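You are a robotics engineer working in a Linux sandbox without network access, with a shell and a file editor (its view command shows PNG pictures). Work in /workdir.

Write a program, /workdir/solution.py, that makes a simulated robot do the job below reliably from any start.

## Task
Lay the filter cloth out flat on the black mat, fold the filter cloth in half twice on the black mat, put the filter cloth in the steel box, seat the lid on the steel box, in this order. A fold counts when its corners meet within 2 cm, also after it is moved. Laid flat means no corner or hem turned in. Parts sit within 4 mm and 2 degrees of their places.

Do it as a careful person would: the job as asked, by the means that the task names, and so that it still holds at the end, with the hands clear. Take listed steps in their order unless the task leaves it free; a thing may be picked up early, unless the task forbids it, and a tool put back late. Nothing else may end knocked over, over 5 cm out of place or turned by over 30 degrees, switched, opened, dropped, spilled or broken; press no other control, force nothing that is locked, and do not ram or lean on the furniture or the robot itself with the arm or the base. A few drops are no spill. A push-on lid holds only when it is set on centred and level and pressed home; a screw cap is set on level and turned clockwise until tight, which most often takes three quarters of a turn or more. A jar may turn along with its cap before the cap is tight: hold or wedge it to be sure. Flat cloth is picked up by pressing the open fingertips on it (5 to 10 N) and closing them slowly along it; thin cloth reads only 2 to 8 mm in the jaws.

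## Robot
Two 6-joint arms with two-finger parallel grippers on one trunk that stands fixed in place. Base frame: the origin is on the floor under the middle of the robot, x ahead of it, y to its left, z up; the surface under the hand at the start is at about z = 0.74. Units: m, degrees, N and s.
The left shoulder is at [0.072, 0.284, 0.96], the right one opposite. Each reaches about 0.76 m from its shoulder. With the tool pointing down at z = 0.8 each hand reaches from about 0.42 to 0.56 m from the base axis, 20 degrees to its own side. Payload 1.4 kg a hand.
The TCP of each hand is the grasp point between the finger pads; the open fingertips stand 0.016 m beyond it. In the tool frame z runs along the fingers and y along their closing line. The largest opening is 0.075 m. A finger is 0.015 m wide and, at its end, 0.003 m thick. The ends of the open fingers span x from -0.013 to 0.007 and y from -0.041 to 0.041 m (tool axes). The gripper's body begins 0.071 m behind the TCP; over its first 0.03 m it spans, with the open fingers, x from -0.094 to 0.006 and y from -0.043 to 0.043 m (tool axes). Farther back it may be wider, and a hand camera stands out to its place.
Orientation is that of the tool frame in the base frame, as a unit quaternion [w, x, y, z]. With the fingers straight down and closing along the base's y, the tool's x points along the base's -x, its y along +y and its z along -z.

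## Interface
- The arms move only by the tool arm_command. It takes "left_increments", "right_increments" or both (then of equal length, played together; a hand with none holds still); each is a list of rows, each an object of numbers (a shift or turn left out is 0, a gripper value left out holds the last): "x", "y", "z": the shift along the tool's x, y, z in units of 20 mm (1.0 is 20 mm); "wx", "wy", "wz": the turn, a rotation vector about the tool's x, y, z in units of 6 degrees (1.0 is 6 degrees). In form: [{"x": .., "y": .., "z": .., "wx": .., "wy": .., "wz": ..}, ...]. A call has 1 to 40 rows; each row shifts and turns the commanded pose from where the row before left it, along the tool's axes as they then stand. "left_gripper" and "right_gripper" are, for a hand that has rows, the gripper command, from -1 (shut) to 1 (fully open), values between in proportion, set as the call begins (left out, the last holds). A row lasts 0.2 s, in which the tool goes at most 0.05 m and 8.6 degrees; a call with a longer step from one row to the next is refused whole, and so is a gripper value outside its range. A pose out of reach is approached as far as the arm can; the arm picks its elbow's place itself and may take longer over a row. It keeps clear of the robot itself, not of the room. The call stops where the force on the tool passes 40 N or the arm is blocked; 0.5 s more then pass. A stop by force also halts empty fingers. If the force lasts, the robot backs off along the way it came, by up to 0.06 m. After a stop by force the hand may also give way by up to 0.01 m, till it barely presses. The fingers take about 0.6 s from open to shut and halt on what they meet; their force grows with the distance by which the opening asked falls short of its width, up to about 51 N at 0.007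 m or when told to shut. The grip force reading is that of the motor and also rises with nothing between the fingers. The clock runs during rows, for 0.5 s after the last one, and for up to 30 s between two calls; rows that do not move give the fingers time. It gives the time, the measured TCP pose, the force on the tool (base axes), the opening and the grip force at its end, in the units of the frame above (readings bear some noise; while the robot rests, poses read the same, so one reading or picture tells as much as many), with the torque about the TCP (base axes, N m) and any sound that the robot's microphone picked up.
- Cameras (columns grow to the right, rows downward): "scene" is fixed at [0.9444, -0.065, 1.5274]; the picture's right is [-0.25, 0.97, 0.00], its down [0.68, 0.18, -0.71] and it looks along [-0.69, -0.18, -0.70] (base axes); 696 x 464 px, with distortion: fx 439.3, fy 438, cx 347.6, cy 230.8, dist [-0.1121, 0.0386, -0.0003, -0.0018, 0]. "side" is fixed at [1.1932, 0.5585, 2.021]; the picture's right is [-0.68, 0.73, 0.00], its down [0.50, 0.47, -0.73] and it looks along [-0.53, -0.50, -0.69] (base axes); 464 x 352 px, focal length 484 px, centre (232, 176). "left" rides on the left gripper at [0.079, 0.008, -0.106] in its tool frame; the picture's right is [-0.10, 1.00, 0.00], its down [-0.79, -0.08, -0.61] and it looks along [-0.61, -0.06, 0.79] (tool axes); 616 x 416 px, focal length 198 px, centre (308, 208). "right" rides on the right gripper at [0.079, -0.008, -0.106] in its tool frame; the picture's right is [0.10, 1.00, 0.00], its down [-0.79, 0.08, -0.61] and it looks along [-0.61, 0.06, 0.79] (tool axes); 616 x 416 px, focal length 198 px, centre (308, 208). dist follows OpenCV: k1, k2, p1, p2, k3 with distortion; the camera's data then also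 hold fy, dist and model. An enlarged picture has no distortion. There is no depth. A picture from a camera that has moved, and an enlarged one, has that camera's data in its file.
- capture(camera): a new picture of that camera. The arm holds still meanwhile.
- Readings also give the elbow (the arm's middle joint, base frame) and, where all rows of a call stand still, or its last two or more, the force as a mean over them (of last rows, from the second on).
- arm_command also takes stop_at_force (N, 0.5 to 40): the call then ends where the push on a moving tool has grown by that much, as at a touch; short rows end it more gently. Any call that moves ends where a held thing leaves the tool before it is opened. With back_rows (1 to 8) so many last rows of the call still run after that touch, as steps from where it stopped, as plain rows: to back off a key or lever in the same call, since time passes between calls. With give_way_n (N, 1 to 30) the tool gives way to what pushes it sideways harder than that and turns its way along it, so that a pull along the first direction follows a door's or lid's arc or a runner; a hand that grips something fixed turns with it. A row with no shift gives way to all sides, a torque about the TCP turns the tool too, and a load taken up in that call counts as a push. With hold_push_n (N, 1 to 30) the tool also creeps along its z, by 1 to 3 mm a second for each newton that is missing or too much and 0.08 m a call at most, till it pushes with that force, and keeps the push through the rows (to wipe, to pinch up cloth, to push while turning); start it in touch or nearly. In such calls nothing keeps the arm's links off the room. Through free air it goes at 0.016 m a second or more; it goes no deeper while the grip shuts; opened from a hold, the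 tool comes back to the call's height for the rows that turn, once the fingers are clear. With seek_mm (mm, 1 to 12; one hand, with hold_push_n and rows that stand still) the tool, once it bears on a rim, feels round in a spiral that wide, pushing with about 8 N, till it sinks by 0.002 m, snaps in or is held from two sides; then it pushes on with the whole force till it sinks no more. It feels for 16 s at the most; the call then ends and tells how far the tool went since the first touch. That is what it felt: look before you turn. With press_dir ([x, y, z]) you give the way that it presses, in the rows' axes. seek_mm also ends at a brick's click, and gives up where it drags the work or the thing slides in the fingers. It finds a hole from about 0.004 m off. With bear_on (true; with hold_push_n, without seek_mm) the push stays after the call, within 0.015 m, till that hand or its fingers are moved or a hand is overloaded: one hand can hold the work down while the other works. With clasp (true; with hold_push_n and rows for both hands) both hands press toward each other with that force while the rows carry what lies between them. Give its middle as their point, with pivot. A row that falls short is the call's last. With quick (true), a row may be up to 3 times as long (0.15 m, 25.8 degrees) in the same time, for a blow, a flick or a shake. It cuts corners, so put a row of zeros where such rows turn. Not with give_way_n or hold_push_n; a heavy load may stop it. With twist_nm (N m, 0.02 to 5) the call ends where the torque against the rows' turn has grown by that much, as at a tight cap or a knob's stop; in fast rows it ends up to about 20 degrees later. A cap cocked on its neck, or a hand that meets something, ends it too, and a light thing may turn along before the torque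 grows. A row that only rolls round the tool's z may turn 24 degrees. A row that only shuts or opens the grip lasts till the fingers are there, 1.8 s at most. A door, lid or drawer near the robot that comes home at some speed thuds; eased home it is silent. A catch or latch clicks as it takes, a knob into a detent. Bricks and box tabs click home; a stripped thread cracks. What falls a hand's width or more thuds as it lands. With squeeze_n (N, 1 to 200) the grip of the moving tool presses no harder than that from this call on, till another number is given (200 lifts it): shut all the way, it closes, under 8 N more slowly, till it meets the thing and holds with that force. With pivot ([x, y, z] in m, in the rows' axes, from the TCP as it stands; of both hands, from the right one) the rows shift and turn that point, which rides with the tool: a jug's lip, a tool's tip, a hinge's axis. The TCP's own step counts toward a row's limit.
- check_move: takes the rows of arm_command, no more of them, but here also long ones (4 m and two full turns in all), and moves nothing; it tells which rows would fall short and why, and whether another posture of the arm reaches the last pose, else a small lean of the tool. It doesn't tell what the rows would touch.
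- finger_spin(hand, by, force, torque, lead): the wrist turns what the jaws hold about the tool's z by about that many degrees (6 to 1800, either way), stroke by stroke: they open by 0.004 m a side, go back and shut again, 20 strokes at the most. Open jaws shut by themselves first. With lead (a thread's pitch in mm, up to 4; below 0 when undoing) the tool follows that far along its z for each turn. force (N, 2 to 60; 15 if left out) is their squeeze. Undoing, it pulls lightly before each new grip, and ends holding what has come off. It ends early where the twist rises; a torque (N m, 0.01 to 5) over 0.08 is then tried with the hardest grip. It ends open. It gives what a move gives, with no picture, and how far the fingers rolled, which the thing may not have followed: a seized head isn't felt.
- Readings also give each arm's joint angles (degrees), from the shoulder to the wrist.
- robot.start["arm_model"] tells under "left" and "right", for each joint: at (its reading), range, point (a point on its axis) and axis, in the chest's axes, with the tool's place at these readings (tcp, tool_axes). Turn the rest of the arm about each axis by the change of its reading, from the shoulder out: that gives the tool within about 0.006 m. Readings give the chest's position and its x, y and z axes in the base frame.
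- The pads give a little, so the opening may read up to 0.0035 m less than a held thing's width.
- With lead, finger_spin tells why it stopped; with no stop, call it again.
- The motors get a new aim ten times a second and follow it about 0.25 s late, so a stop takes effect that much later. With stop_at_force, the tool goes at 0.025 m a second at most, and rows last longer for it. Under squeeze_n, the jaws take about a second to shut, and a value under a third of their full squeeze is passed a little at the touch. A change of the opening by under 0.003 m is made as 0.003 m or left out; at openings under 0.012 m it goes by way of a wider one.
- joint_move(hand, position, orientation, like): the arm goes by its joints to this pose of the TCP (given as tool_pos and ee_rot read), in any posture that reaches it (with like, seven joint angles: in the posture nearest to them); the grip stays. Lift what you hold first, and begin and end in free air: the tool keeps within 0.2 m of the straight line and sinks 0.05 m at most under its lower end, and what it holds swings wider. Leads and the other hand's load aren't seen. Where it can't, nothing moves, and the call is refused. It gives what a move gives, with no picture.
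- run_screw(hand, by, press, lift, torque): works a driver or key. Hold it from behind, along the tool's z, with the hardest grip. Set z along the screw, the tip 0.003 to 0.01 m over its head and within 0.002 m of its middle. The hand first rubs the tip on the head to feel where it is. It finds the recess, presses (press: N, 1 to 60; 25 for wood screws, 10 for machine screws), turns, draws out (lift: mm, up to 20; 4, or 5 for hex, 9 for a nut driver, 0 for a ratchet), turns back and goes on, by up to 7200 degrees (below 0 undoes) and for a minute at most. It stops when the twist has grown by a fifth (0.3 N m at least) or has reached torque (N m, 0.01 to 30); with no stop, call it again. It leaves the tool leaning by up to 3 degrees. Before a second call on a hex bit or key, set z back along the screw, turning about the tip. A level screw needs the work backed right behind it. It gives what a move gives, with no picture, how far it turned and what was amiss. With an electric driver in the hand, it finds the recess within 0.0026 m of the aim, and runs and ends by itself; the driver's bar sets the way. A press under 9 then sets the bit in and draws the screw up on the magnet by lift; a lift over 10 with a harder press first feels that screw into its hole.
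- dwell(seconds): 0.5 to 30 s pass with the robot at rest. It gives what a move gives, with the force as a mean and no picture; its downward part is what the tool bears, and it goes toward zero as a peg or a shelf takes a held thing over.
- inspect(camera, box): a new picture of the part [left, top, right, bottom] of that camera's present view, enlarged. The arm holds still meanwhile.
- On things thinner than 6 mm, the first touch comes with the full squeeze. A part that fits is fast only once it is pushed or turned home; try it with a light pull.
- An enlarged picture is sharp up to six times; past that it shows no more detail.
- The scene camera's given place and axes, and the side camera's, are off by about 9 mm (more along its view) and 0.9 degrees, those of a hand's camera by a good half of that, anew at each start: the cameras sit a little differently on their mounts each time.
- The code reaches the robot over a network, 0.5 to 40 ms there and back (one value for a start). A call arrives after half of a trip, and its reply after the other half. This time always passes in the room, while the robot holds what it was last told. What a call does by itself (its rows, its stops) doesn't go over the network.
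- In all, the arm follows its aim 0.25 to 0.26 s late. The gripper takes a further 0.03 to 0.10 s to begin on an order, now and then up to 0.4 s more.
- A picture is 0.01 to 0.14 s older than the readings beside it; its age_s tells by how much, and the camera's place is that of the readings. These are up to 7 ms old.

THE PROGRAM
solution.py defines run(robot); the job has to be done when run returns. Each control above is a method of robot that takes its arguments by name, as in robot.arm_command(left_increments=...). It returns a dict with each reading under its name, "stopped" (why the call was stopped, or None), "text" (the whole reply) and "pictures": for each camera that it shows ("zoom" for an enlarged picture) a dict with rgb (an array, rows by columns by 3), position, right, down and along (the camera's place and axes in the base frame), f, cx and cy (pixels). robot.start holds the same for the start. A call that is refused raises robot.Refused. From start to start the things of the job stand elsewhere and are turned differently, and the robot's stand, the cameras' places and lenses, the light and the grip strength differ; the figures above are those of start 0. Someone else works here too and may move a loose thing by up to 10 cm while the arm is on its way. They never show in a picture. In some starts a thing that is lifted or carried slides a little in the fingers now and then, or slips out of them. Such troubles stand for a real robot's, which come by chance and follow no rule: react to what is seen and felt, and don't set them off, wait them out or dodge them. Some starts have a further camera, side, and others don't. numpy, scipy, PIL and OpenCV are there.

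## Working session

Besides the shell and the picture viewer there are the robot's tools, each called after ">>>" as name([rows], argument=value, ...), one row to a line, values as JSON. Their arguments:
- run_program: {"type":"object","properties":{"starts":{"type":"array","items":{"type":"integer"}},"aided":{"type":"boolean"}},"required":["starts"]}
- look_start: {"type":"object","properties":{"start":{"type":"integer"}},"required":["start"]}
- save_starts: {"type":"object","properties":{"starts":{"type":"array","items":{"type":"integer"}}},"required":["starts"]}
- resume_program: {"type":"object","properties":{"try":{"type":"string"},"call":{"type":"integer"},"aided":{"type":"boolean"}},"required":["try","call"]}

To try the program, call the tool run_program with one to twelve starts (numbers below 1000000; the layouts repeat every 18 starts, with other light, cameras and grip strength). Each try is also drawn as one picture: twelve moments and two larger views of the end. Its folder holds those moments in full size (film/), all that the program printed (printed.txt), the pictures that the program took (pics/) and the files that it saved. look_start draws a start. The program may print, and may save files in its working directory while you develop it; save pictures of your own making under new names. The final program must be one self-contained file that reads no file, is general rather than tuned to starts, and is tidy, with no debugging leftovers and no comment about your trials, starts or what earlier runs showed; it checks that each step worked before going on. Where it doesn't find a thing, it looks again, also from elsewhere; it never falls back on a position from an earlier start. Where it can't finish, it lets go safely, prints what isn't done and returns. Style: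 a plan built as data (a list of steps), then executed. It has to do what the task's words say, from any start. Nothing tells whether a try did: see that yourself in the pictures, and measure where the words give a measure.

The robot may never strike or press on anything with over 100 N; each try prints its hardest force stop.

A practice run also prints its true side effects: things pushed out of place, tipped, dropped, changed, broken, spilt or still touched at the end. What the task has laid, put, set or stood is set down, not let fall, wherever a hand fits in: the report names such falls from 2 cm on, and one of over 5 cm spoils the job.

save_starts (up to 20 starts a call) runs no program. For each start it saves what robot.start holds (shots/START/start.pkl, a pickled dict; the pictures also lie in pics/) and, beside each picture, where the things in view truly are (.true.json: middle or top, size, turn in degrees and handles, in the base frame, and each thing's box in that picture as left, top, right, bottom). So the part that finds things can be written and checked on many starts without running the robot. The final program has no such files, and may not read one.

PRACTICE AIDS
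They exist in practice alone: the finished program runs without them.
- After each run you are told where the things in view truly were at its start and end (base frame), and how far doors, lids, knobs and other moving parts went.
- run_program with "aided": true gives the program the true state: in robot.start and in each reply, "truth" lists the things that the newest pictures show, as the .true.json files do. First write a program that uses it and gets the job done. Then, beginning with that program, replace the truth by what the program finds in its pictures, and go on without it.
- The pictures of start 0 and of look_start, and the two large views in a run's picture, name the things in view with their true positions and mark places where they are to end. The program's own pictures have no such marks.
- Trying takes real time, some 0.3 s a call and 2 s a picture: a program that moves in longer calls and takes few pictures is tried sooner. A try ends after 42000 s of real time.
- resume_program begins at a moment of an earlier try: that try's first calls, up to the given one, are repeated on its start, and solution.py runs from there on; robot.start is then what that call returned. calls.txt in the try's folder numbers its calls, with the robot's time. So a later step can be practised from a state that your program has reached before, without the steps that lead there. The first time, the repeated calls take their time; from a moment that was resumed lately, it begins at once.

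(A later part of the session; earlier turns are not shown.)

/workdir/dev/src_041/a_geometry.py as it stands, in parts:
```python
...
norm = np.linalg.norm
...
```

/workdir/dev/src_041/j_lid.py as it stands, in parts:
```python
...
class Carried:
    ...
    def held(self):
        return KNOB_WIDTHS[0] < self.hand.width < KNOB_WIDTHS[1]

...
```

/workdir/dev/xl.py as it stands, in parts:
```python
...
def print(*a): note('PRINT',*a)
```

```bash
cd /workdir && cat src/y_job.py src/z_run.py && cat dev/x24.py && cat dev/harness.py
```

```text
# ---------------------------------------------------------------- the job

TIME_LIMIT = 1800
HEAP_FOCUS, MAT_FOCUS, STEEL_FOCUS = np.array([-0.06, 0.2]), np.array([-0.02, 0.04]), np.array([0.05, -0.3])
VANTAGES = np.array([[0.0, -0.12], [0.05, -0.3], [0.2, -0.2], [-0.1, -0.35]])


class Job:
    """The robot, and the things as they were last seen."""

    def __init__(self, rig):
        self.rig, self.site, self.tries = rig, choose_site(rig), Counter()
        self.cloth = self.tips = self.box = self.lid = self.carried = None
        self.views, self.shunned, self.mended = [], [], []
        self.lays = self.misses = self.setbacks = self.hem_side = 0
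        self.shovelled = False

    def track(self, views):
        """Follow the lid and the box in these views, search for them where they have moved, and keep clear of them."""
        lid, box = self.lid, self.box
        self.lid = lid = lid and lid.half and fit_lid(views, lid) or find_lid(views, box) or lid
        if lid and lid.height < BOX_RIM:
            self.box = box = box and fit_box(hide(views, lid), box) or find_box(views, lid) or box
        if lid and box:
            self.rig.obstacles.update(box=Square(box.middle, box.yaw, BOX_HALF + 0.0015, BOX_RIM),
                                      lid=Square(lid.middle, lid.yaw, LID_HALF, lid.height),
                                      knob=Square(lid.middle, 0.0, KNOB_RADIUS, lid.height + KNOB_TOP))
            stage_things(self)

    def look(self, focus):
        """Stand back, and see the things with all cameras, closely round the focus."""
        rig = self.rig
        rig.travel({hand: watch_pose(hand, focus) for hand in rig.hands})
        hands = [view for view in map(rig.look, HANDS) if view.registered]
        steel = rig.fixed_views([at(STEEL_FOCUS)], 0.28)
        self.views = hands + (steel if focus is STEEL_FOCUS else rig.fixed_views([at(focus)], 0.25))
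        self.cloth, self.tips = cloth_outline(self.views), None
        stage(f'area {self.cloth.area:.4f}')
        self.track(steel + hands)


def steel_found(job):
    return job.box is not None and job.lid is not None


def find_steel(job):
    """Look closely for the box and the lid, each time from elsewhere."""
    rig, place = job.rig, VANTAGES[job.tries[find_steel] % len(VANTAGES)]
    rig.travel({hand: watch_pose(hand, place) for hand in rig.hands})
    job.track(rig.close_views(rig.hands, [at(STEEL_FOCUS)], 0.28))


Step = namedtuple('Step', 'name act check focus tries needs_last')
PLAN = (
    Step('find the box and the lid', find_steel, steel_found, HEAP_FOCUS, 5, False),
    Step('make room for the cloth', park_lid, lid_aside, HEAP_FOCUS, 6, False),
    Step('spread the cloth out', spread_cloth, lies_open, MAT_FOCUS, 40, False),
    Step('lay its corners flat', flatten_tips, lies_flat, MAT_FOCUS, 24, True),
    Step('turn the cloth the right way', turn_over, lies_ready, MAT_FOCUS, 2, True),
    Step('fold the cloth in half', fold_once, folded_once, MAT_FOCUS, 10, True),
    Step('fold the cloth in half again', fold_again, folded_twice, MAT_FOCUS, 12, True),
    Step('put the cloth in the box', box_cloth, boxed, STEEL_FOCUS, 10, True),
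    Step('seat the lid on the box', seat_lid, seated, STEEL_FOCUS, 8, False),
)


def free_hands(job):
    """Set down whatever the hands still hold."""
    rig, carried, job.carried = job.rig, job.carried, None
    for _ in range(3):
        if carried and carried.hand.opening == 0 and carried.held():
            with suppress(Failed):
                carried.set_down(rig, parking_place(job))
    if carried and carried.hand.opening == 0:
        leave_knob(rig)
    put_down(rig)


def execute(job, plan):
    """Try each step until its check holds, going back where earlier work has come undone; the steps left."""
    done = 0
    while done < len(plan):
        step = plan[done]
        if step.check(job):
            done += 1
        elif step.needs_last and not plan[done - 1].check(job):
            done -= 1
        elif job.tries[step.act] >= step.tries or job.rig.time > TIME_LIMIT:
            break
        else:
            job.tries[step.act] += 1
            note('####', step.name, job.tries[step.act])
            focus = step.focus
            try:
                step.act(job)
            except (Failed, job.rig.robot.Refused) as trouble:
                print(f'{step.name}: {trouble}')
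                job.setbacks += 3 if isinstance(trouble, Spoilt) else 1
                focus = MAT_FOCUS if step.needs_last else focus
            free_hands(job)
            job.look(focus)
    return plan[done:]


def run(robot):
    left = PLAN
    try:
        rig = Rig(robot, start_survey(robot))
        learn_arms(rig)
        left = execute(Job(rig), PLAN)
    except (Failed, robot.Refused) as trouble:
        print(trouble)
    print('Not done: ' + '; '.join(step.name for step in left) if left else 'Done.')
def stage_left(s,off):
    n=SPY[0].n; C=corners_now(); t=s.hand.tip-[0,0,MAT_Z]; k=np.argsort(norm(C-t,axis=1))[:s.layers]
    missed=bool((C[k][:,2]<.025).any()); note('   LEFT',f'pic{n} share {off:.2f} missed {missed} tool',(C[k]-t)@s.hand.pose()[1],'z',C[k][:,2])
def stage_tip(job,corner,missing):
    n=SPY[0].n; C=corners_now(); k=norm(C[:,:2]-corner.xy,axis=1).argmin(); d=(C[k,:2]-corner.xy)@corner.inward
    note('   TIP',n-3,4,corner.xy,corner.inward,'own',int(k),f'in {d*1e3:.1f} z {C[k,2]*1e3:.1f} blunt {corner.blunt*1e3:.1f}',np.array(missing))
    LAST['C']=C
LAST={}
def stage_limpness(job):
    C=LAST['C']; return .001 if (-C[:,0]+C[:,1]).argmax()%2 else -.001
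def stage_drag():
    d=(.008,.014)[int(SPY[0].t*1000)%2]; note('   DRAG',d); return d
def stage_snap(tag,hand):
    snap(SPY[0].rig,tag.replace(' ','_'),hand.tip*[1,1,0]+[0,0,MAT_Z],.2)
def stage_stroke(s):
    SPY[0].rig.glance(s.hand); C=corners_now(); note('  snap prestroke',f'pic{SPY[0].n}',C,'at',s.xy,f'tilt {np.degrees(s.tilt):.0f}')
def experiment(spy,rig,resumed):
    global TIME_LIMIT
    TIME_LIMIT=850; learn_arms(rig)
    note('LEFT UNDONE',[s.name for s in execute(Job(rig),PLAN)])


# ================= dev harness
import pickle, time, base64, zlib, builtins
np.set_printoptions(precision=3, suppress=True, linewidth=200)
def pack(sv):
    d = dict(sv.__dict__); d['fixed'] = {k: {**v, 'rgb': v['rgb'].shape} for k, v in d['fixed'].items()}
    return pickle.dumps(d)
def unpack(b):
    sv = Survey.__new__(Survey); sv.__dict__.update(pickle.loads(b))
    sv.fixed = {k: {**v, 'rgb': np.zeros(v['rgb'], np.uint8)} for k, v in sv.fixed.items()}
    return sv
class Spy:
    def __init__(s, robot, n=0):
        s.robot, s.start, s.Refused, s.n, s.log, s.rig, s.extra, s.truth, s.t = robot, robot.start, robot.Refused, n, [], None, None, robot.start.get('truth'), 0
        s.states = {}
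    def __getattr__(s, name):
        f = getattr(s.robot, name)
        def g(**k):
            if s.rig is not None:
                s.states[s.n] = dict(survey=pack(s.rig.survey), hands=[dict(aim=s.aims[i], goal=h.goal, load=s.loads[i], opening=h.opening) for i, h in enumerate(s.rig.hands)])
            r = f(**k); s.n += 1; s.t = r.get('time_s', s.t)
            if s.rig is not None: s.aims = [h.aim.copy() for h in s.rig.hands]; s.loads = [h.load.copy() for h in s.rig.hands]
            if r.get('truth'): s.truth = r['truth']
            s.log.append(dict(n=s.n, name=name, args=k, reply=dict(r), x=None if s.rig is None else s.rig.survey.x.copy(), aims=getattr(s, 'aims', None)))
            if name == 'arm_command':
                odd = [l for l in r['text'].split('\n') if not l.startswith(('left_', 'right_', 'chest', 'time_s', 'truth', 'stops so far')) and 'joints allow' not in l]
                if odd: note('!!', ' '.join(odd)[:130])
            return r
        return g
    def attach(s, rig):
        s.rig = rig; s.aims = [h.aim.copy() for h in rig.hands]; s.loads = [h.load.copy() for h in rig.hands]
    def thing(s, name):
        return next((t for t in s.truth if t['name'] == name), None)
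    def save(s):
        if s.rig is not None:
            s.states[s.n] = dict(survey=pack(s.rig.survey), hands=[dict(aim=h.aim, goal=h.goal, load=h.load, opening=h.opening) for h in s.rig.hands])
        for e in s.log:
            for p in e['reply'].get('pictures', {}).values():
                if not isinstance(p['rgb'], bytes): p['rgb'] = cv2.imencode('.jpg', p['rgb'][:, :, ::-1], [cv2.IMWRITE_JPEG_QUALITY, 91, cv2.IMWRITE_JPEG_SAMPLING_FACTOR, cv2.IMWRITE_JPEG_SAMPLING_FACTOR_444])[1].tobytes()
        class P(pickle.Pickler):
            def reducer_override(p, o):
                t = o if isinstance(o, type) else type(o)
                return (str, (repr(o),)) if '<locals>' in t.__qualname__ else NotImplemented
        with open('log.pkl', 'wb') as f: P(f).dump(dict(log=s.log, states=s.states, start=s.start, extra=dict(mat=s.mat, more=s.extra)))
def dev_rig(robot):
    if RESUME is None:
        spy = Spy(robot); survey = start_survey(spy); rig = Rig(spy, survey); spy.attach(rig)
        spy.mat = spy.thing('black mat') if spy.truth else None
        return spy, rig, False
    R = pickle.loads(zlib.decompress(base64.b64decode(RESUME)))
    def off(r): return abs(r[2]['time_s'] - robot.start.get('time_s', r[2]['time_s'])) + norm(np.subtract(r[2]['right_tool_pos'], robot.start.get('right_tool_pos', r[2]['right_tool_pos'])))
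    n, st, start = min(R, key=off)
    spy = Spy(robot, n); survey = unpack(st['survey'])
    spy.start = {**start, **{k: v for k, v in robot.start.items()}, 'truth': start['truth']}; spy.mat = start.get('mat'); spy.truth = start['truth']
    rig = Rig(spy, survey)
    for h, d in zip(rig.hands, st['hands']): h.__dict__.update(d)
    spy.attach(rig)
    return spy, rig, True
def to_mat(spy, p):
    m = spy.mat; p = np.array(p, float)
    return (p - [m['top'][0], m['top'][1], 0]) @ about_z(rad(m['yaw'] + 90))
SPY = []
def note(*a):
    with open('notes.txt', 'a') as f: builtins.print(f'[{SPY[0].n} {SPY[0].t:.0f}s]' if SPY else '', *[(x * 1e3).round().astype(int).tolist() if isinstance(x, np.ndarray) else f'{x:.3f}' if isinstance(x, float) else x for x in a], file=f)
def say(spy, *a): note(*a)
def stage(tag, scoops=None, margin=None):
    spy = SPY[0]; rig = spy.rig; n0 = spy.n
    if scoops:
        if margin: rig.fixed_views([s.hand.tip for s in scoops], margin)
        elif spy.truth: [spy.inspect(camera=s.hand.name,box=[238,140,378,234]) for s in scoops]
    T = next((t for e in spy.log[::-1][:(spy.n - n0 if scoops else 7)] for t in e['reply'].get('truth') or [] if t['name'] == 'filter cloth'), None)
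    if T is None: return note('==', tag, *[f'w{s.hand.width * 1e4:.0f}' for s in scoops or []])
    C = to_mat(spy, T['own_corners'])
    if not scoops: return note('==', tag, 'open', T['lies_open'], 'top', T['top_z'], C - [0, 0, MAT_Z], 'D', np.sort([norm(C[i] - C[j]) for i in range(4) for j in range(i)]))
    if margin:
        a, b = [s.hand.tip for s in scoops]; u = unit(np.r_[(a - b)[:2], 0]); F = np.array([np.cross(u, UP), u, UP]).T; m = (a + b) / 2
        L = (C - [m[0], m[1], MAT_Z]) @ F
        return note('  ', tag, 'tips z', np.array([a[2], b[2]]) - MAT_Z, 'span', norm(a - b), 'w', [round(s.hand.width * 1e4) for s in scoops], 'corners(fwd,left,z)', L[np.lexsort((L[:, 0], L[:, 1] < 0))], 'D', np.sort([norm(C[i] - C[j]) for i in range(4) for j in range(i)]))
    out = []
    for s in scoops:
        t, A = s.hand.pose(); k = np.argsort(norm(C - t, axis=1))[:s.layers]
        out += [f'{s.hand.name[0]} w{s.hand.width * 1e4:.0f} z{(t[2] - MAT_Z) * 1e3:.0f} pinch {(s.pinch - s.xy) @ s.inward * 1e3:.0f} tool', (C[k] - t) @ A]
    note('  ', tag, *out)
def run(robot):
    spy, rig, resumed = dev_rig(robot); SPY[:] = [spy]
    try: experiment(spy, rig, resumed)
    except Exception:
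        import traceback; note(traceback.format_exc())
    spy.save()
```

```bash
cd /workdir && ls -lt dev/x*.py | head -20; for f in dev/x2[0-9].py; do echo "=== $f"; head -c 700 $f; echo; done | cut -c1-220 | head -120; ls runs | tr '\n' ' '
```

```text
-rw-r--r-- 1 agent agent 2718 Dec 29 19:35 dev/xt.py
-rw-r--r-- 1 agent agent 2644 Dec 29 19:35 dev/x30.py
-rw-r--r-- 1 agent agent 1324 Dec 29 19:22 dev/x29.py
-rw-r--r-- 1 agent agent 2055 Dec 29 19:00 dev/x28.py
-rw-r--r-- 1 agent agent 3812 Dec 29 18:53 dev/x27.py
-rw-r--r-- 1 agent agent 2177 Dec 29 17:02 dev/x26.py
-rw-r--r-- 1 agent agent 2763 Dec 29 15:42 dev/x25.py
-rw-r--r-- 1 agent agent 1024 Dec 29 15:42 dev/xk.py
-rw-r--r-- 1 agent agent 1180 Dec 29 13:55 dev/x24.py
-rw-r--r-- 1 agent agent 1024 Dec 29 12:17 dev/xh.py
-rw-r--r-- 1 agent agent 3458 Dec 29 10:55 dev/x23.py
-rw-r--r-- 1 agent agent 1024 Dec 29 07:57 dev/x22.py
-rw-r--r-- 1 agent agent 1513 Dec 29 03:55 dev/x21.py
-rw-r--r-- 1 agent agent 1597 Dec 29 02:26 dev/x20.py
-rw-r--r-- 1 agent agent 7870 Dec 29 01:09 dev/x19.py
-rw-r--r-- 1 agent agent 5047 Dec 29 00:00 dev/x18.py
-rw-r--r-- 1 agent agent 2018 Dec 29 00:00 dev/xs.py
-rw-r--r-- 1 agent agent 2469 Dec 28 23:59 dev/xl.py
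-rw-r--r-- 1 agent agent  912 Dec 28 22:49 dev/x17.py
-rw-r--r-- 1 agent agent 1997 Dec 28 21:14 dev/x16.py
=== dev/x20.py
VIRTUAL=[False]
def stage_variant(s,tried):
    if s.layers==4 and not tried: vary(s,step=(.004,.0055,.007),opening=(.048,.056),lead=(.006,.012))
def stage_left(s,share,seen,verdict):
    n=SPY[0].n; C=corners_now(); t=s.hand.tip-[0,0,MAT_Z]; k=np.argsort(norm(C-t,axis=1))[:s.layers]
    missed=bool((C[k][:,2]<.025).any()); note('   LEFT',f'pic{n} share {share:.2f} seen {seen:.2f} missed {missed} tool',(C[k]-t)@s.hand.pose()[1],'z',C[k][:,2])
    return missed
def stage_target(box,s): return s.xy+.111*s.bisector if VIRTUAL[0] else box.middle
def box_trial(job):
    VIRTUAL[0]=job.rig.time<290; box_cloth(job)
    if VIRTUAL[0]: raise Failed('virtual')
plain_look=Job.look
def zoom_look(job,foc
=== dev/x21.py
def stage_variant(s,tried): pass
def stage_left(s,share,seen):
    n=SPY[0].n; C=corners_now(); t=s.hand.tip-[0,0,MAT_Z]; k=np.argsort(norm(C-t,axis=1))[:s.layers]
    missed=bool((C[k][:,2]<.025).any()); note('   LEFT',f'pic{n} share {share:.2f} seen {seen:.2f} missed {missed} tool',(C[k]-t)@s.hand.pose()[1],'z',C[k][:,2])
def stage_target(box,s): return box.middle
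def stage_tip(job,corner,views):
    n=SPY[0].n; C=corners_now(); k=norm(C[:,:2]-corner.xy,axis=1).argmin(); d=(C[k,:2]-corner.xy)@corner.inward
    note('   TIP',n-len(views)+1,len(views),corner.xy,corner.inward,'own',int(k),f'in {d*1e3:.1f} z {C[k,2]*1e3:.1f} blunt {corner.blunt*1e3:.1f}')
    return .02 if d>.0095 else 0
plain
=== dev/x22.py
def stage_left(s,off):
    n=SPY[0].n; C=corners_now(); t=s.hand.tip-[0,0,MAT_Z]; k=np.argsort(norm(C-t,axis=1))[:s.layers]
    missed=bool((C[k][:,2]<.025).any()); note('   LEFT',f'pic{n} share {off:.2f} missed {missed} tool',(C[k]-t)@s.hand.pose()[1],'z',C[k][:,2])
def stage_tip(job,corner,missing):
    n=SPY[0].n; C=corners_now(); k=norm(C[:,:2]-corner.xy,axis=1).argmin(); d=(C[k,:2]-corner.xy)@corner.inward
    note('   TIP',n-3,4,corner.xy,corner.inward,'own',int(k),f'in {d*1e3:.1f} z {C[k,2]*1e3:.1f} blunt {corner.blunt*1e3:.1f}',np.array(missing))
    LAST['C']=C
LAST={}
def stage_limpness(job):
    C=LAST['C']; return .001 if (-C[:,0]+C[:,1]).argmax()%2 else -.001
def stage_drag():
 
=== dev/x23.py
def stage_left(s,off):
    n=SPY[0].n; C=corners_now(); t=s.hand.tip-[0,0,MAT_Z]; k=np.argsort(norm(C-t,axis=1))[:s.layers]
    missed=bool((C[k][:,2]<.025).any()); note('   LEFT',f'pic{n} share {off:.2f} missed {missed} tool',(C[k]-t)@s.hand.pose()[1],'z',C[k][:,2])
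def stage_tip(job,corner,missing):
    n=SPY[0].n; C=corners_now(); k=norm(C[:,:2]-corner.xy,axis=1).argmin(); d=(C[k,:2]-corner.xy)@corner.inward
    note('   TIP',n-3,4,corner.xy,corner.inward,'own',int(k),f'in {d*1e3:.1f} z {C[k,2]*1e3:.1f} blunt {corner.blunt*1e3:.1f}',np.array(missing))
    LAST['C']=C
LAST={}
def stage_limpness(job):
    C=LAST['C']; return .001 if (-C[:,0]+C[:,1]).argmax()%2 else -.001
def stage_drag():
 
=== dev/x24.py
def stage_left(s,off):
    n=SPY[0].n; C=corners_now(); t=s.hand.tip-[0,0,MAT_Z]; k=np.argsort(norm(C-t,axis=1))[:s.layers]
    missed=bool((C[k][:,2]<.025).any()); note('   LEFT',f'pic{n} share {off:.2f} missed {missed} tool',(C[k]-t)@s.hand.pose()[1],'z',C[k][:,2])
def stage_tip(job,corner,missing):
    n=SPY[0].n; C=corners_now(); k=norm(C[:,:2]-corner.xy,axis=1).argmin(); d=(C[k,:2]-corner.xy)@corner.inward
    note('   TIP',n-3,4,corner.xy,corner.inward,'own',int(k),f'in {d*1e3:.1f} z {C[k,2]*1e3:.1f} blunt {corner.blunt*1e3:.1f}',np.array(missing))
    LAST['C']=C
LAST={}
def stage_limpness(job):
    C=LAST['C']; return .001 if (-C[:,0]+C[:,1]).argmax()%2 else -.001
def stage_drag():
 
=== dev/x25.py
def stage_left(s,off):
    n=SPY[0].n; C=corners_now(); t=s.hand.tip-[0,0,MAT_Z]; k=np.argsort(norm(C-t,axis=1))[:s.layers]
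    missed=bool((C[k][:,2]<.025).any()); note('   LEFT',f'pic{n} share {off:.2f} missed {missed} tool',(C[k]-t)@s.hand.pose()[1],'z',C[k][:,2])
def stage_tip(job,corner,missing):
    n=SPY[0].n; C=corners_now(); k=norm(C[:,:2]-corner.xy,axis=1).argmin(); d=(C[k,:2]-corner.xy)@corner.inward
    note('   TIP',n-3,4,corner.xy,corner.inward,'own',int(k),f'in {d*1e3:.1f} z {C[k,2]*1e3:.1f} blunt {corner.blunt*1e3:.1f}',np.array(missing))
    LAST['C']=C
LAST={}
def stage_limpness(job):
    C=LAST['C']; return .001 if (-C[:,0]+C[:,1]).argmax()%2 else -.001
def stage_drag():
 
=== dev/x26.py
def stage_left(s,off):
    n=SPY[0].n; C=corners_now(); t=s.hand.tip-[0,0,MAT_Z]; k=np.argsort(norm(C-t,axis=1))[:s.layers]
    missed=bool((C[k][:,2]<.025).any()); note('   LEFT',f'pic{n} share {off:.2f} missed {missed} tool',(C[k]-t)@s.hand.pose()[1],'z',C[k][:,2])
def stage_tip(job,corner,missing):
    n=SPY[0].n; C=corners_now(); k=norm(C[:,:2]-corner.xy,axis=1).argmin(); d=(C[k,:2]-corner.xy)@corner.inward
    note('   TIP',n-3,4,corner.xy,corner.inward,'own',int(k),f'in {d*1e3:.1f} z {C[k,2]*1e3:.1f} blunt {corner.blunt*1e3:.1f}',np.array(missing))
    LAST['C']=C
LAST={}
def stage_limpness(job):
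    C=LAST['C']; return .001 if (-C[:,0]+C[:,1]).argmax()%2 else -.001
def stage_drag():
 
=== dev/x27.py
def tool_tips(s):
    C=corners_now(); t,A=s.hand.pose(); return (C[ORDER]-(t-[0,0,MAT_Z]))@A
def stage_left(s,off):
    C=corners_now(); note('   LEFT',f'pic{SPY[0].n} share {off:.2f} missed {bool((C[:,2]<.025).any())} tool',tool_tips(s))
def stage_fold(tag,scoops): pass
def stage_scoop(tag,scoops):
    if tag in('down','shut'): SPY[0].inspect(camera='right',box=[218,120,398,242])
def spread_now(tag,u):
    P=corners_now()[ORDER]; Q=P-P.mean(0); u=np.r_[u,0]; v=np.cross(UP,u)
    note('RESULT',tag,'out',Q@u,'lat',Q@v,'z',P[:,2],f'D {max(norm(a-b) for a in P for b in P)*1e3:.0f} xy {max(norm((a-b)[:2]) for a in P for b in P)*1e3:.0f}')
def filmed_sweep(rig,scoops):
    s=scoops[0]; h=s.hand;
=== dev/x28.py
def stage_fold(tag,scoops): pass
def stage_scoop(tag,scoops):
    if tag in('down','shut'): SPY[0].rig.glance(scoops[0].hand)
def spread_now(tag,u):
    P=corners_now()[ORDER]; Q=P-P.mean(0); u=np.r_[u,0]; v=np.cross(UP,u)
    note('RESULT',tag,'out',Q@u,'lat',Q@v,'z',P[:,2],f'D {max(norm(a-b) for a in P for b in P)*1e3:.0f} xy {max(norm((a-b)[:2]) for a in P for b in P)*1e3:.0f}','at',P.mean(0)-SPY[0].rig.right.tip+[0,0,MAT_Z])
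class Straddle(Pinch):
    aims,press=2,4.
    def place(self):
        super().place(); self.lead,self.opening=0.,OPEN
    def amiss(self,rig): return norm(self.miss())>.005
def box_cloth(job):
    rig, box, hand = job.rig, job.box, job.rig.right
    corner = job.cl
=== dev/x29.py
def tool_tips(s):
002_start3 003_start14 003_start3 003_start7 004_start3 004_start5 005_start15 005_start16 005_start2 005_start5 005_start6 005_start8 006_start1 006_start10 006_start17 006_start3 006_start5 006_start7 007_start5 007_start7 008_start1 008_start11 008_start12 008_start13 008_start16 008_start17 008_start2 008_start3 008_start4 008_start6 008_start8 008_start9 009_start17 010_start1 010_start10 010_start12 010_start13 010_start14 010_start17 010_start2 010_start4 010_start5 010_start7 010_start8 010_start9 011_start0 011_start1 011_start11 011_start12 011_start3 011_start4 011_start8 011_start9 012_start1 012_start10 012_start12 012_start13 012_start14 012_start17 012_start2 012_start4 012_start5 012_start7 012_start8 012_start9 013_start17 014_start17 015_start17 016_start17 017_start0 017_start1 017_start11 017_start12 017_start14 017_start16 017_start2 017_start3 017_start4 017_start6 017_start8 017_start9 018_start1 018_start10 018_start12 018_start13 018_start14 018_start17 018_start2 018_start3 018_start4 018_start5 018_start7 018_start8 019_start6 020_start1 020_start10 020_start12 020_start13 020_start14 020_start17 020_start2 020_start3 020_start4 020_start5 020_start7 020_start8 021_start1 021_start10 021_start12 021_start13 021_start14 021_start15 021_start17 021_start2 021_start4 021_start5 021_start7 021_start8 022_start1 023_start2 024_start1 024_start10 024_start12 024_start13 024_start14 024_start15 024_start17 024_start2 024_start4 024_start5 024_start7 024_start8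 025_start17 026_start1 026_start10 026_start12 026_start13 026_start14 026_start15 026_start17 026_start2 026_start4 026_start5 026_start7 026_start8 027_start1 028_start2 029_start1 029_start10 029_start12 029_start13 029_start14 029_start15 029_start16 029_start2 029_start4 029_start5 029_start7 029_start9 030_start1 030_start10 030_start12 030_start13 030_start14 030_start17 030_start2 030_start4 030_start5 030_start7 030_start8 030_start9 031_start10 032_start12 033_start19 033_start20 033_start22 033_start23 033_start25 033_start27 033_start28 033_start30 033_start31 033_start32 033_start33 033_start35 034_start37 034_start38 034_start40 034_start41 034_start43 034_start45 034_start46 034_start48 034_start49 034_start50 034_start51 034_start53 035_start55 035_start56 035_start57 035_start59 035_start60 035_start61 035_start62 035_start63 035_start64 035_start66 035_start68 035_start71 036_start73 036_start74 036_start75 036_start76 036_start77 036_start78 036_start80 036_start81 036_start84 036_start85 036_start87 036_start88 037_start100 037_start101 037_start102 037_start103 037_start104 037_start105 037_start107 037_start116 037_start91 037_start95 037_start97 037_start98 038_start110 038_start111 038_start112 038_start113 038_start114 038_start115 038_start117 038_start119 038_start120 038_start122 038_start124 038_start125 039_start127 039_start128 039_start129 039_start130 039_start131 039_start132 039_start134 039_start135 039_start137 039_start139 039_start140 039_start142 040_start145 040_start146 040_start148 040_start149 040_start151 040_start152 040_start154 040_start156 040_start157 040_start158 040_start160 040_start161 041_start163 041_start164 041_start166 041_start167 041_start169 041_start170 041_start171 041_start172 041_start174 041_start175 041_start176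 041_start178 042_start139 043_start139 044_start139 045_start139 046_start139 047_start139 048_start139 
```

```bash
cd /workdir && cat dev/an111.py; cat dev/an60.py; python3 dev/an111.py 030 041 | cut -c1-230
```

```text
# what was last done to the corner that became NB / NT, and how it lay after F1
import sys,re,os,numpy as np
np.set_printoptions(linewidth=220)
rows=[]
for run in sorted(os.listdir('/workdir/runs')):
    if not(sys.argv[1]<=run[:3]<=sys.argv[2]) or not os.path.exists(f'/workdir/runs/{run}/notes.txt'): continue
    tag=''; F=None; hist={k:[] for k in range(4)}; held={}; order=None; flips=None
    for l in open(f'/workdir/runs/{run}/notes.txt'):
        if '####' in l: tag=l.split('#### ')[1].strip(); held={}; flips=None; press={}; continue
        for m in re.finditer(r'press ([lr]) \[ *(\S+?)\.? +(\S+?)\.?\]',l): press[m[1]]=np.array([float(m[2]),float(m[3])])
        m=re.search(r'held (\w+) ([lr]) .*\| w(\d+) .*tool (\[.*\])',l)
        if m and not tag.startswith(('fold','put')): held[m[2]]=(int(m[3]),-eval(m[4])[0][2])
        m=re.search(r'flips \[(.*?)\]',l)
        if m: flips=dict(zip('lr',['True' in s for s in m[1].split(',')]))
        m=re.search(r' limp .* hem (-?1)',l)
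        if m:
            side=int(m[1]); near=F[:,0]<F[:,0].mean(); bottom=(F[:,1]-F[:,1].mean())*side<0
            try: order=[int(np.flatnonzero((near==a)&(bottom==b))[0]) for a,b in((1,1),(1,0),(0,0),(0,1))]; flat=F.copy()
            except IndexError: order=None
        m=re.search(r'(== area).*?(\[\[.*?\]\])',l)
        if m:
            G=np.array(eval(m[2]),float)
            if F is not None:
                for h,(w,d) in held.items():
                    k=np.linalg.norm(F[:,:2]-press[h],axis=1).argmin()
                    hist[k].append(f"{'M' if flips is None else 'F' if flips[h] else 'L'}w{w}d{d}z{G[k,2]:.0f}")
            F=G; held={}
            if order and tag.startswith('fold the cloth in half ') and 'again' not in tag:
                k=order[0]; u=np.array([-1,side])/2**.5
                if abs(F[order[0]]-F[order[1]]).max()<60: rows.append((hist[k][-1][0] if hist[k] else '-',k%2,f"{run[:3]} {run[9:]:>3} nb{'SW'[k%2]} flat{flat[k,2]:3.0f} -> z{F[k,2]:3.0f} NT z{F[order[1],2]:3.0f} NB-NT out{(F[k]-F[order[1]])[:2]@u:4.0f} | {' '.join(hist[k][-3:])}"))
                order=None
for r in sorted(rows,key=lambda r:(-r[1],r[0])): print(r[2])
# corner history in layer order (NB NT FT FB), frame: out along the loose corner's diagonal, lateral (toward robot), z
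import sys,re,numpy as np
np.set_printoptions(linewidth=220)
for run in sys.argv[1:]:
    tag=''; order=None; F=None; side=1; drag=''
    for l in open(f'/workdir/runs/{run}/notes.txt'):
        if '####' in l: tag=l.split('#### ')[1].strip(); continue
        m=re.search(r' limp .* hem (-?1)',l)
        if m:
            side=int(m[1]); near=F[:,0]<F[:,0].mean(); bottom=(F[:,1]-F[:,1].mean())*side<0
            order=[int(np.flatnonzero((near==a)&(bottom==b))[0]) for a,b in((1,1),(1,0),(0,0),(0,1))]
            print('##',run,'flat z',F[order,2].astype(int),'nb'+'SW'[order[0]%2],'hem',side,'dD %.0f'%(np.linalg.norm((F[0]-F[2])[:2])-np.linalg.norm((F[1]-F[3])[:2])),l.split('limp')[1].split('hem')[0])
        m=re.search(r'DRAG (\S+)|(pressed|dragged) (\[.*?\])',l)
        if m: drag+=' '+(m[1] or m[3])
        m=re.search(r'LEFT pic(\d+) share (\S+) missed (\w+)',l)
        if m and (m[3]=='True' or float(m[2])>.085): print('     LEFT',m[1],m[2],m[3])
        m=re.search(r'(== area|snap \w+).*?(\[\[.*?\]\])',l)
        if not m: continue
        kind,C,n=m[1],np.array(eval(m[2]),float),l.split(']')[0][1:]
        if tag.startswith('fold the cloth in half ') and 'again' not in tag and order:
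            print(f'  {n:9} F1  {kind[:9]:9} top-bottom (ahead,out,z) near',((C[order[1]]-C[order[0]])*[1,side,1]).astype(int),'far',((C[order[2]]-C[order[3]])*[1,side,1]).astype(int),'z',C[order,2].astype(int),drag if kind[0]=='=' else '')
            if kind[0]=='=': drag=''
        elif order and (tag.startswith('fold the cloth in half again') or tag.startswith('put') or tag.startswith('seat')) and kind[:6] not in('snap e','snap 4'):
            P=C[order]; u=np.array([-1,side])/2**.5; v=np.array([-1,-side])/2**.5; Q=P[:,:2]-P[:,:2].mean(0)
            D=max(np.linalg.norm(a-b) for a in P for b in P); Dxy=max(np.linalg.norm((a-b)[:2]) for a in P for b in P)
            print(f'  {n:9}',{'f':'F2 ','p':'BOX','s':'LID'}[tag[0]],f'{kind:9}','out',(Q@u).round().astype(int),'lat',(Q@v).round().astype(int),'z',P[:,2].astype(int),f'D {D:.0f} xy {Dxy:.0f}')
        if kind[0]=='=': F=CTraceback (most recent call last):
  File "/workdir/dev/an111.py", line 25, in <module>
    k=np.linalg.norm(F[:,:2]-press[h],axis=1).argmin()
                             ~~~~~^^^
KeyError: 'l'
```

```bash
cd /workdir && cat > dev/an114.py <<'EOF'
# the weak tip of the bottom half: its history, its height after F1, and how F2 and the boxing went
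import sys,re,os,numpy as np
np.set_printoptions(linewidth=220)
rows=[]
for run in sorted(os.listdir('/workdir/runs')):
    if not(sys.argv[1]<=run[:3]<=sys.argv[2]) or not os.path.exists(f'/workdir/runs/{run}/notes.txt'): continue
    tag=''; F=None; hist={k:[] for k in range(4)}; held={}; order=None; flips=None; press={}; row=None
    for l in open(f'/workdir/runs/{run}/notes.txt'):
        if '####' in l: tag=l.split('#### ')[1].strip(); held={}; flips=None; press={}; continue
        for m in re.finditer(r'press ([lr]) \[ *(\S+?)\.? +(\S+?)\.?\]',l): press[m[1]]=np.array([float(m[2]),float(m[3])])
        m=re.search(r'held (\w+) ([lr]) .*\| w(\d+) .*tool (\[.*\])',l)
        if m and not tag.startswith(('fold','put')): held[m[2]]=(int(m[3]),-eval(m[4])[0][2])
        m=re.search(r'flips \[(.*?)\]',l)
        if m: flips=dict(zip('lr',['True' in s for s in m[1].split(',')]))
        m=re.search(r' limp .* hem (-?1)',l)
        if m:
            side=int(m[1]); near=F[:,0]<F[:,0].mean(); bottom=(F[:,1]-F[:,1].mean())*side<0
            try: order=[int(np.flatnonzero((near==a)&(bottom==b))[0]) for a,b in((1,1),(1,0),(0,0),(0,1))]; flat=F.copy()
            except IndexError: order=None
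            row=None
        m=re.search(r'(== area).*?(\[\[.*?\]\])',l)
        if m:
            G=np.array(eval(m[2]),float)
            if F is not None and not tag.startswith(('fold','put','seat')):
                for h,(w,d) in held.items():
                    if h not in press: continue
                    k=np.linalg.norm(F[:,:2]-press[h],axis=1).argmin()
                    hist[k].append(f"{'M' if flips is None else 'F' if flips[h] else 'L'}w{w}d{d}z{G[k,2]:.0f}")
            F=G; held={}
            if not order: continue
            P=F[order]; u=np.array([-1,side])/2**.5; Q=P[:,:2]-P[:,:2].mean(0); xy=max(np.linalg.norm((a-b)[:2]) for a in P for b in P)
            if tag.startswith('fold the cloth in half ') and 'again' not in tag and row is None:
                j=0 if order[0]%2 else 3; k=order[j]; t=order[1 if j==0 else 2]; w=np.array([-1 if j==0 else 1,side])/2**.5
                if abs(F[k]-F[t]).max()<60:
                    row=['SW'[order[0]%2],F[k,2],f"{run[:3]} {run[9:]:>3} nb{'SW'[order[0]%2]} flat{flat[order,2].astype(int)} F1 z{P[:,2].astype(int)} wk out{(F[k]-F[t])[:2]@w:4.0f} |",'','',' '.join(hist[k][-2:])]; rows.append(row)
            elif row and tag.startswith('fold the cloth in half again'): row[3]=f" F2 {(Q@u).round().astype(int)} xy{xy:.0f}"
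            elif row and tag.startswith('put'): row[4]=f" BOX {(Q@u).round().astype(int)} xy{xy:.0f}"
for r in sorted(rows,key=lambda r:(r[0],r[1])):
    if r[0] in sys.argv[3]: print(r[2],r[3],r[4],'|',r[5])
EOF
python3 dev/an114.py 033 041 S | cut -c1-200
```

```text
034  51 nbS flat[10 11  3  5] F1 z[ 1 14  6  1] wk out   0 |   | Lw26d-9z1 Fw14d11z1
035  56 nbS flat[6 8 2 2] F1 z[ 1 10  3  1] wk out  -4 |  F2 [-1 -2  8 -4] xy14  BOX [-19  -4  15   8] xy34 | 
035  56 nbS flat[12  1 12  6] F1 z[-1  1 15  1] wk out -13 |   | Mw18d10z8 Fw18d17z1
035  57 nbS flat[ 0 10  5  3] F1 z[ 5 12  6  1] wk out   2 |  F2 [  4  -5  11 -10] xy23  BOX [-13  -4  16   1] xy30 | Lw20d0z1 Fw18d15z3
035  61 nbS flat[1 3 3 7] F1 z[1 6 5 1] wk out   5 |  F2 [  5   2   7 -13] xy21  BOX [ 6 -4  6 -8] xy18 | 
035  62 nbS flat[1 6 4 4] F1 z[2 8 4 1] wk out  -2 |  F2 [-2 -6 11 -3] xy21  BOX [ 2 -7  6 -1] xy28 | Fw19d9z1
035  66 nbS flat[11 11  1 11] F1 z[ 6 15  9  1] wk out   0 |  F2 [  7  -5  12 -14] xy30  BOX [-2 -3 13 -8] xy26 | Fw19d6z7 Fw17d15z1
036  88 nbS flat[1 7 4 5] F1 z[1 9 8 1] wk out   0 |  F2 [-2 -2 10 -5] xy21  BOX [ 1 -7  9 -3] xy18 | Lw25d-6z1 Lw25d7z1
037 100 nbS flat[ 7  1  1 12] F1 z[1 1 1 1] wk out  -1 |  F2 [ 0  0  9 -9] xy26  BOX [-21  -8  19  10] xy43 | Lw24d-20z8
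037  95 nbS flat[8 5 2 1] F1 z[3 7 7 1] wk out  -3 |  F2 [  7   6   5 -17] xy29  BOX [-3 -9 18 -6] xy27 | Fw20d-10z15
038 112 nbS flat[ 9  1  2 17] F1 z[1 4 6 1] wk out   4 |  F2 [ 1 -2 10 -9] xy20  BOX [ -5 -14  14   5] xy30 | Lw24d-2z1
038 117 nbS flat[ 1 11  1  3] F1 z[ 2 12  3  1] wk out   3 |  F2 [  5   3   4 -11] xy40  | Fw15d11z10
038 124 nbS flat[3 8 1 5] F1 z[ 8 12  3  1] wk out   1 |  F2 [-3 -7 14 -4] xy35  | 
034  40 nbS flat[ 1 10 16  1] F1 z[ 1  9 19  2] wk out -30 |   | Mw0d5z5 Lw22d-13z6
034  49 nbS flat[3 7 1 1] F1 z[1 9 4 3] wk out  -2 |  F2 [  6   0   4 -10] xy18  BOX [ 3 -5  5 -3] xy26 | Fw26d-18z31
036  80 nbS flat[13  3  1  1] F1 z[1 9 2 3] wk out   1 |  F2 [-2 -2 10 -6] xy18  BOX [-26  -4  18  12] xy44 | Fw21d0z3 Fw17d20z1
034  53 nbS flat[6 7 2 1] F1 z[ 1 10  5  4] wk out   2 |  F2 [ 1 -1  7 -7] xy16  BOX [-4 -5  6  2] xy14 | 
035  55 nbS flat[5 4 9 9] F1 z[ 3 10 21  4] wk out  -1 |  F2 [ 10   1   5 -15] xy25  BOX [ 4 -4  1 -1] xy17 | Fw20d0z7
036  85 nbS flat[3 4 1 1] F1 z[2 6 5 5] wk out   0 |   | Mw18d13z9 Mw18d9z8
035  71 nbS flat[1 3 3 1] F1 z[ 3  4 10  6] wk out  -3 |  F2 [ 0 -1  9 -8] xy19  BOX [-19  -2  15   6] xy35 | Fw22d3z11 Mw19d14z8
036  84 nbS flat[1 7 8 1] F1 z[ 3  9 13  7] wk out  -5 |  F2 [-2 -4  8 -2] xy17  BOX [ 1 -7  7 -1] xy28 | 
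036  75 nbS flat[1 3 1 1] F1 z[ 3 10  4  8] wk out  -1 |   | Mw18d12z14 Mw18d16z7
035  68 nbS flat[14  7 11  1] F1 z[ 1 10 15  9] wk out   1 |  F2 [ 1 -2  8 -6] xy21  BOX [ 2 -2  2 -2] xy24 | Fw20d-2z14 Mw20d18z11
036  76 nbS flat[7 7 5 1] F1 z[5 9 9 9] wk out  -4 |  F2 [-5 -4 10 -1] xy16  BOX [-3 -7  8  2] xy18 | Fw18d1z11 Mw18d17z10
037 102 nbS flat[6 7 1 1] F1 z[3 9 9 9] wk out  -3 |  F2 [ 3 -2  5 -6] xy13  BOX [-1 -2  6 -3] xy11 | Fw22d-1z10
034  37 nbS flat[2 1 1 1] F1 z[ 2  2 14 10] wk out -11 |  F2 [  2   5   6 -13] xy19  BOX [ 2 -3  4 -3] xy11 | Fw22d0z15
037  97 nbS flat[1 6 4 1] F1 z[ 4  9 14 11] wk out  -8 |  F2 [ 2  2  4 -7] xy22  | Fw17d-14z12 Fw24d5z13
034  38 nbS flat[9 1 1 1] F1 z[ 1  2 16 12] wk out -15 |  F2 [  43   46   48 -138] xy189  BOX [  19   49   70 -138] xy214 | Fw18d-3z7 Fw23d-4z6
036  73 nbS flat[ 1 10 -1  1] F1 z[ 2 12 11 12] wk out -21 |  F2 [ 111  103 -105 -109] xy317  | Lw18d-16z1
037 107 nbS flat[ 5 20  1  9] F1 z[ 1 22 24 18] wk out -13 |  F2 [-1 -2  9 -6] xy30  BOX [-20 -11  19  12] xy40 | Fw19d12z1
```

```bash
cd /workdir && python3 dev/an114.py 033 041 W | cut -c1-200
```

```text
034  40 nbW flat[ 1 14  7 10] F1 z[1 6 9 1] wk out  -1 |   | Lw24d-40z1 Fw18d-3z1
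034  41 nbW flat[19  1 10  1] F1 z[ 1  2 11  1] wk out  -4 |  F2 [  40   43   39 -123] xy167  BOX [-39 -46 164 -78] xy285 | Mw23d2z18 Lw18d25z19
037 103 nbW flat[1 1 1 1] F1 z[1 2 3 1] wk out  -4 |  F2 [-3 -1  7 -3] xy17  BOX [-4 -2  3  2] xy26 | Fw20d10z1
038 122 nbW flat[ 3 16 10  1] F1 z[ 1 16 11  1] wk out  11 |  F2 [ 0 -5  5  1] xy11  BOX [-11   3   4   4] xy17 | Lw22d-7z1 Fw20d14z3
039 128 nbW flat[12  3  1  1] F1 z[1 1 8 7] wk out -18 |  F2 [-12   6   8  -1] xy20  BOX [-10   4   5   2] xy19 | Fw24d-2z14 Mw19d19z12
039 129 nbW flat[11  1  1  2] F1 z[1 3 2 1] wk out -15 |  F2 [-6  8  0 -1] xy18  BOX [-26   1  13  12] xy42 | Fw19d-2z11 Mw17d13z11
039 130 nbW flat[1 1 1 1] F1 z[1 1 3 1] wk out  -4 |  F2 [ 1  3  0 -4] xy12  BOX [-24   1  11  12] xy38 | Fw19d21z1
039 130 nbW flat[9 1 9 6] F1 z[ 1  1 12  1] wk out -15 |   | Fw23d0z15 Mw19d20z9
039 132 nbW flat[12  1  9 11] F1 z[ 1  1 11  4] wk out  -6 |  F2 [ 111  114  -92 -133] xy314  | Fw23d-2z13 Mw20d20z12
039 139 nbW flat[ 7 10  1  0] F1 z[ 1 13  3  1] wk out   1 |  F2 [ 2  8 -8 -2] xy17  BOX [-19   1   3  15] xy35 | Fw23d3z9 Mw15d15z7
039 140 nbW flat[10  4  7  1] F1 z[ 1  8 33 17] wk out   3 |  F2 [ 0  1  3 -4] xy7  BOX [-11   2   0   9] xy21 | Fw21d9z10 Mw18d10z10
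040 145 nbW flat[5 1 9 1] F1 z[ 1  9 12  6] wk out  -1 |  F2 [-2 -2  2  2] xy8  BOX [-10   6   5  -1] xy19 | Lw24d7z7 Fw19d11z5
040 152 nbW flat[8 6 3 2] F1 z[1 5 4 2] wk out -18 |  F2 [-14   0   7   7] xy21  BOX [-18  26   7 -15] xy47 | Fw20d1z7 Mw17d14z8
040 154 nbW flat[ 8 10  1  2] F1 z[ 1 11  1  1] wk out  -1 |  F2 [-1 -1  1  1] xy27  BOX [  5 -26   9  12] xy39 | Fw19d0z9 Mw19d13z8
040 156 nbW flat[9 1 2 1] F1 z[1 5 4 1] wk out  -6 |  F2 [ 1  7 -4 -4] xy13  BOX [ -7 -55  25  37] xy97 | Fw19d2z9 Mw18d11z9
041 164 nbW flat[10  1  1  4] F1 z[1 3 2 1] wk out   1 |  F2 [ 6  4 -3 -7] xy14  BOX [  7  10 -28  11] xy74 | Fw21d-2z15 Mw18d17z10
041 167 nbW flat[8 1 2 2] F1 z[1 2 4 7] wk out  -2 |  F2 [ 2 -1 -3  2] xy7  BOX [-25   2   9  14] xy57 | Fw24d0z16 Mw20d19z8
041 169 nbW flat[9 3 7 1] F1 z[ 1  9 10  5] wk out  -3 |  F2 [ 4  6 -4 -6] xy13  BOX [-21  -7  11  17] xy44 | Fw19d-1z7 Mw19d9z9
041 171 nbW flat[10  8  9  1] F1 z[ 1 11 12  4] wk out -17 |   | Fw20d-1z8 Mw20d4z10
041 172 nbW flat[7 1 3 5] F1 z[1 5 6 1] wk out  -5 |  F2 [-5 -1  7  0] xy16  BOX [-13   2   4   8] xy28 | Fw20d0z7 Mw18d12z7
041 174 nbW flat[13  1  1  1] F1 z[1 1 3 1] wk out  -8 |  F2 [-3  5  0 -3] xy17  BOX [-19  -1   9  11] xy31 | Fw22d-3z14 Mw19d22z13
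041 178 nbW flat[1 1 2 2] F1 z[1 2 3 1] wk out  -4 |  F2 [ 113  116 -108 -121] xy332  | Lw73d-12z1 Fw17d21z1
038 113 nbW flat[ 1  1 11  3] F1 z[ 2  2 13  5] wk out   2 |  F2 [-6 -7 11  2] xy18  BOX [-5 -7  6  6] xy16 | Fw19d15z1
036  73 nbW flat[1 1 6 4] F1 z[ 3  4 10  4] wk out  -1 |   | Lw18d-52z20 Fw18d19z1
039 135 nbW flat[ 1  3  1 14] F1 z[3 5 4 2] wk out   1 |  F2 [ 4  7 -6 -5] xy14  BOX [ 2 -3  1  1] xy10 | Lw23d-15z9 Fw19d14z1
039 137 nbW flat[1 4 1 1] F1 z[3 3 1 1] wk out   1 |  F2 [ 0 -1  0  1] xy14  BOX [-7 -5  3  9] xy18 | Lw37d-20z6 Fw18d11z1
040 160 nbW flat[1 1 3 3] F1 z[ 3  2 10  7] wk out -17 |  F2 [ 101  117 -100 -118] xy309  | Fw21d4z16 Mw19d9z1
039 127 nbW flat[1 2 1 2] F1 z[4 4 3 1] wk out   1 |  F2 [ 5  3 -5 -3] xy11  BOX [-8  2  4  1] xy13 | Lw26d6z1 Fw18d11z1
034  48 nbW flat[1 1 6 6] F1 z[5 5 9 2] wk out   8 |  F2 [ 3 -3  1 -1] xy31  BOX [ 5 -8  2  0] xy29 | Lw25d-10z4 Fw17d0z1
038 115 nbW flat[8 8 8 1] F1 z[ 5 13 10  7] wk out  -3 |  F2 [ 0  2 -2  0] xy13  BOX [-2 -1 -1  4] xy8 | Fw21d1z12 Mw20d21z8
040 146 nbW flat[4 1 1 2] F1 z[5 6 3 4] wk out  -1 |  F2 [-1 -3  4 -1] xy13  BOX [-5  7 -2  0] xy62 | Fw20d9z1 Fw20d8z4
040 151 nbW flat[2 2 6 2] F1 z[5 9 8 1] wk out  -1 |  F2 [ 2  1  4 -6] xy11  BOX [ 65  -7 -21 -37] xy127 | Fw22d11z10 Mw19d16z2
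041 175 nbW flat[5 6 1 1] F1 z[ 5 16  3  1] wk out   3 |  F2 [ 7  7 -8 -5] xy17  BOX [-10   5   5   0] xy16 | Mw24d7z5 Fw20d4z5
041 176 nbW flat[1 1 6 3] F1 z[5 5 8 1] wk out   0 |  F2 [ 4  5 -6 -4] xy11  BOX [-4 -1  0  5] xy13 | Lw22d1z16 Fw18d16z1
034  45 nbW flat[11 11  1  3] F1 z[ 6 14  1  2] wk out  -8 |  F2 [ 111  115  -98 -128] xy321  | Fw28d-12z5 Fw24d10z11
038 111 nbW flat[ 6 13  1  1] F1 z[ 6 15  3  1] wk out   2 |  F2 [ 1  1 -3  1] xy26  BOX [-4 -1 -4  9] xy23 | Fw23d6z11 Mw20d14z6
038 120 nbW flat[1 4 1 7] F1 z[6 5 3 1] wk out  -2 |  F2 [ 0  2  0 -2] xy7  BOX [-11   3   3   6] xy17 | Fw19d15z1
040 158 nbW flat[5 1 4 2] F1 z[6 8 7 7] wk out  -4 |  F2 [ 4  5 -3 -6] xy12  BOX [-9 10  0 -1] xy25 | Fw23d6z8 Mw19d15z5
039 131 nbW flat[5 1 5 1] F1 z[7 7 9 9] wk out   0 |  F2 [ 0 -4  6 -2] xy10  BOX [-4  1  3  1] xy12 | Fw19d8z5
039 142 nbW flat[13  2  1  1] F1 z[7 9 1 4] wk out  -4 |  F2 [ 4  6 -5 -5] xy13  BOX [-5  4 -2  3] xy15 | Mw19d11z14 Fw22d9z13
040 149 nbW flat[4 1 1 8] F1 z[ 7 12  4  1] wk out  -8 |  F2 [-4  3  0  1] xy8  BOX [-30  17   3  10] xy47 | Fw18d3z8 Mw21d13z4
040 157 nbW flat[ 8 11  1  5] F1 z[ 7 20  1  1] wk out   7 |  F2 [ 5  1 -6  0] xy17  BOX [ 4  9 -7 -6] xy58 | Fw24d1z15 Mw24d16z8
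037 116 nbW flat[ 7  4 10  1] F1 z[ 8 12 12  1] wk out  -8 |  F2 [ 2  6  1 -9] xy15  BOX [-2 -2  2  2] xy21 | Fw24d6z8 Mw20d15z7
039 132 nbW flat[ 1 11  3  6] F1 z[ 8 12  3  1] wk out   3 |  F2 [ -4 -10   5   9] xy31  | Fw20d20z1 Fw20d25z1
040 148 nbW flat[0 2 1 1] F1 z[ 8  6  3 10] wk out   0 |  F2 [ 0 -4  3  1] xy22  BOX [ 1  4 -3 -2] xy69 | Mw20d1z-1 Fw18d8z0
039 134 nbW flat[1 9 1 7] F1 z[ 9 15  3  1] wk out  -2 |  F2 [ 2  0 -2  1] xy4  BOX [-7 -4 -3 14] xy30 | Fw22d8z14 Mw19d16z1
041 163 nbW flat[ 1  9  1 11] F1 z[ 9 12  3  1] wk out  -2 |  F2 [ 4  2 -5 -1] xy10  BOX [-16   6   5   5] xy37 | Lw19d0z1 Mw19d0z1
041 170 nbW flat[ 1 13 10 10] F1 z[ 9 17 12  1] wk out  -1 |  F2 [ 1  3  4 -8] xy13  BOX [-9  0  5  4] xy15 | Lw20d-1z1 Mw17d2z1
040 161 nbW flat[1 1 8 1] F1 z[10 10 11  2] wk out -10 |  F2 [-9  1  8 -1] xy18  BOX [ 49 -39 -10  -1] xy89 | Mw19d6z14 Fw19d11z1
037  98 nbW flat[5 1 4 1] F1 z[11 11 10  4] wk out -12 |  F2 [-4  5  3 -4] xy13  BOX [-5 -2  2  5] xy17 | Fw25d24z5
```

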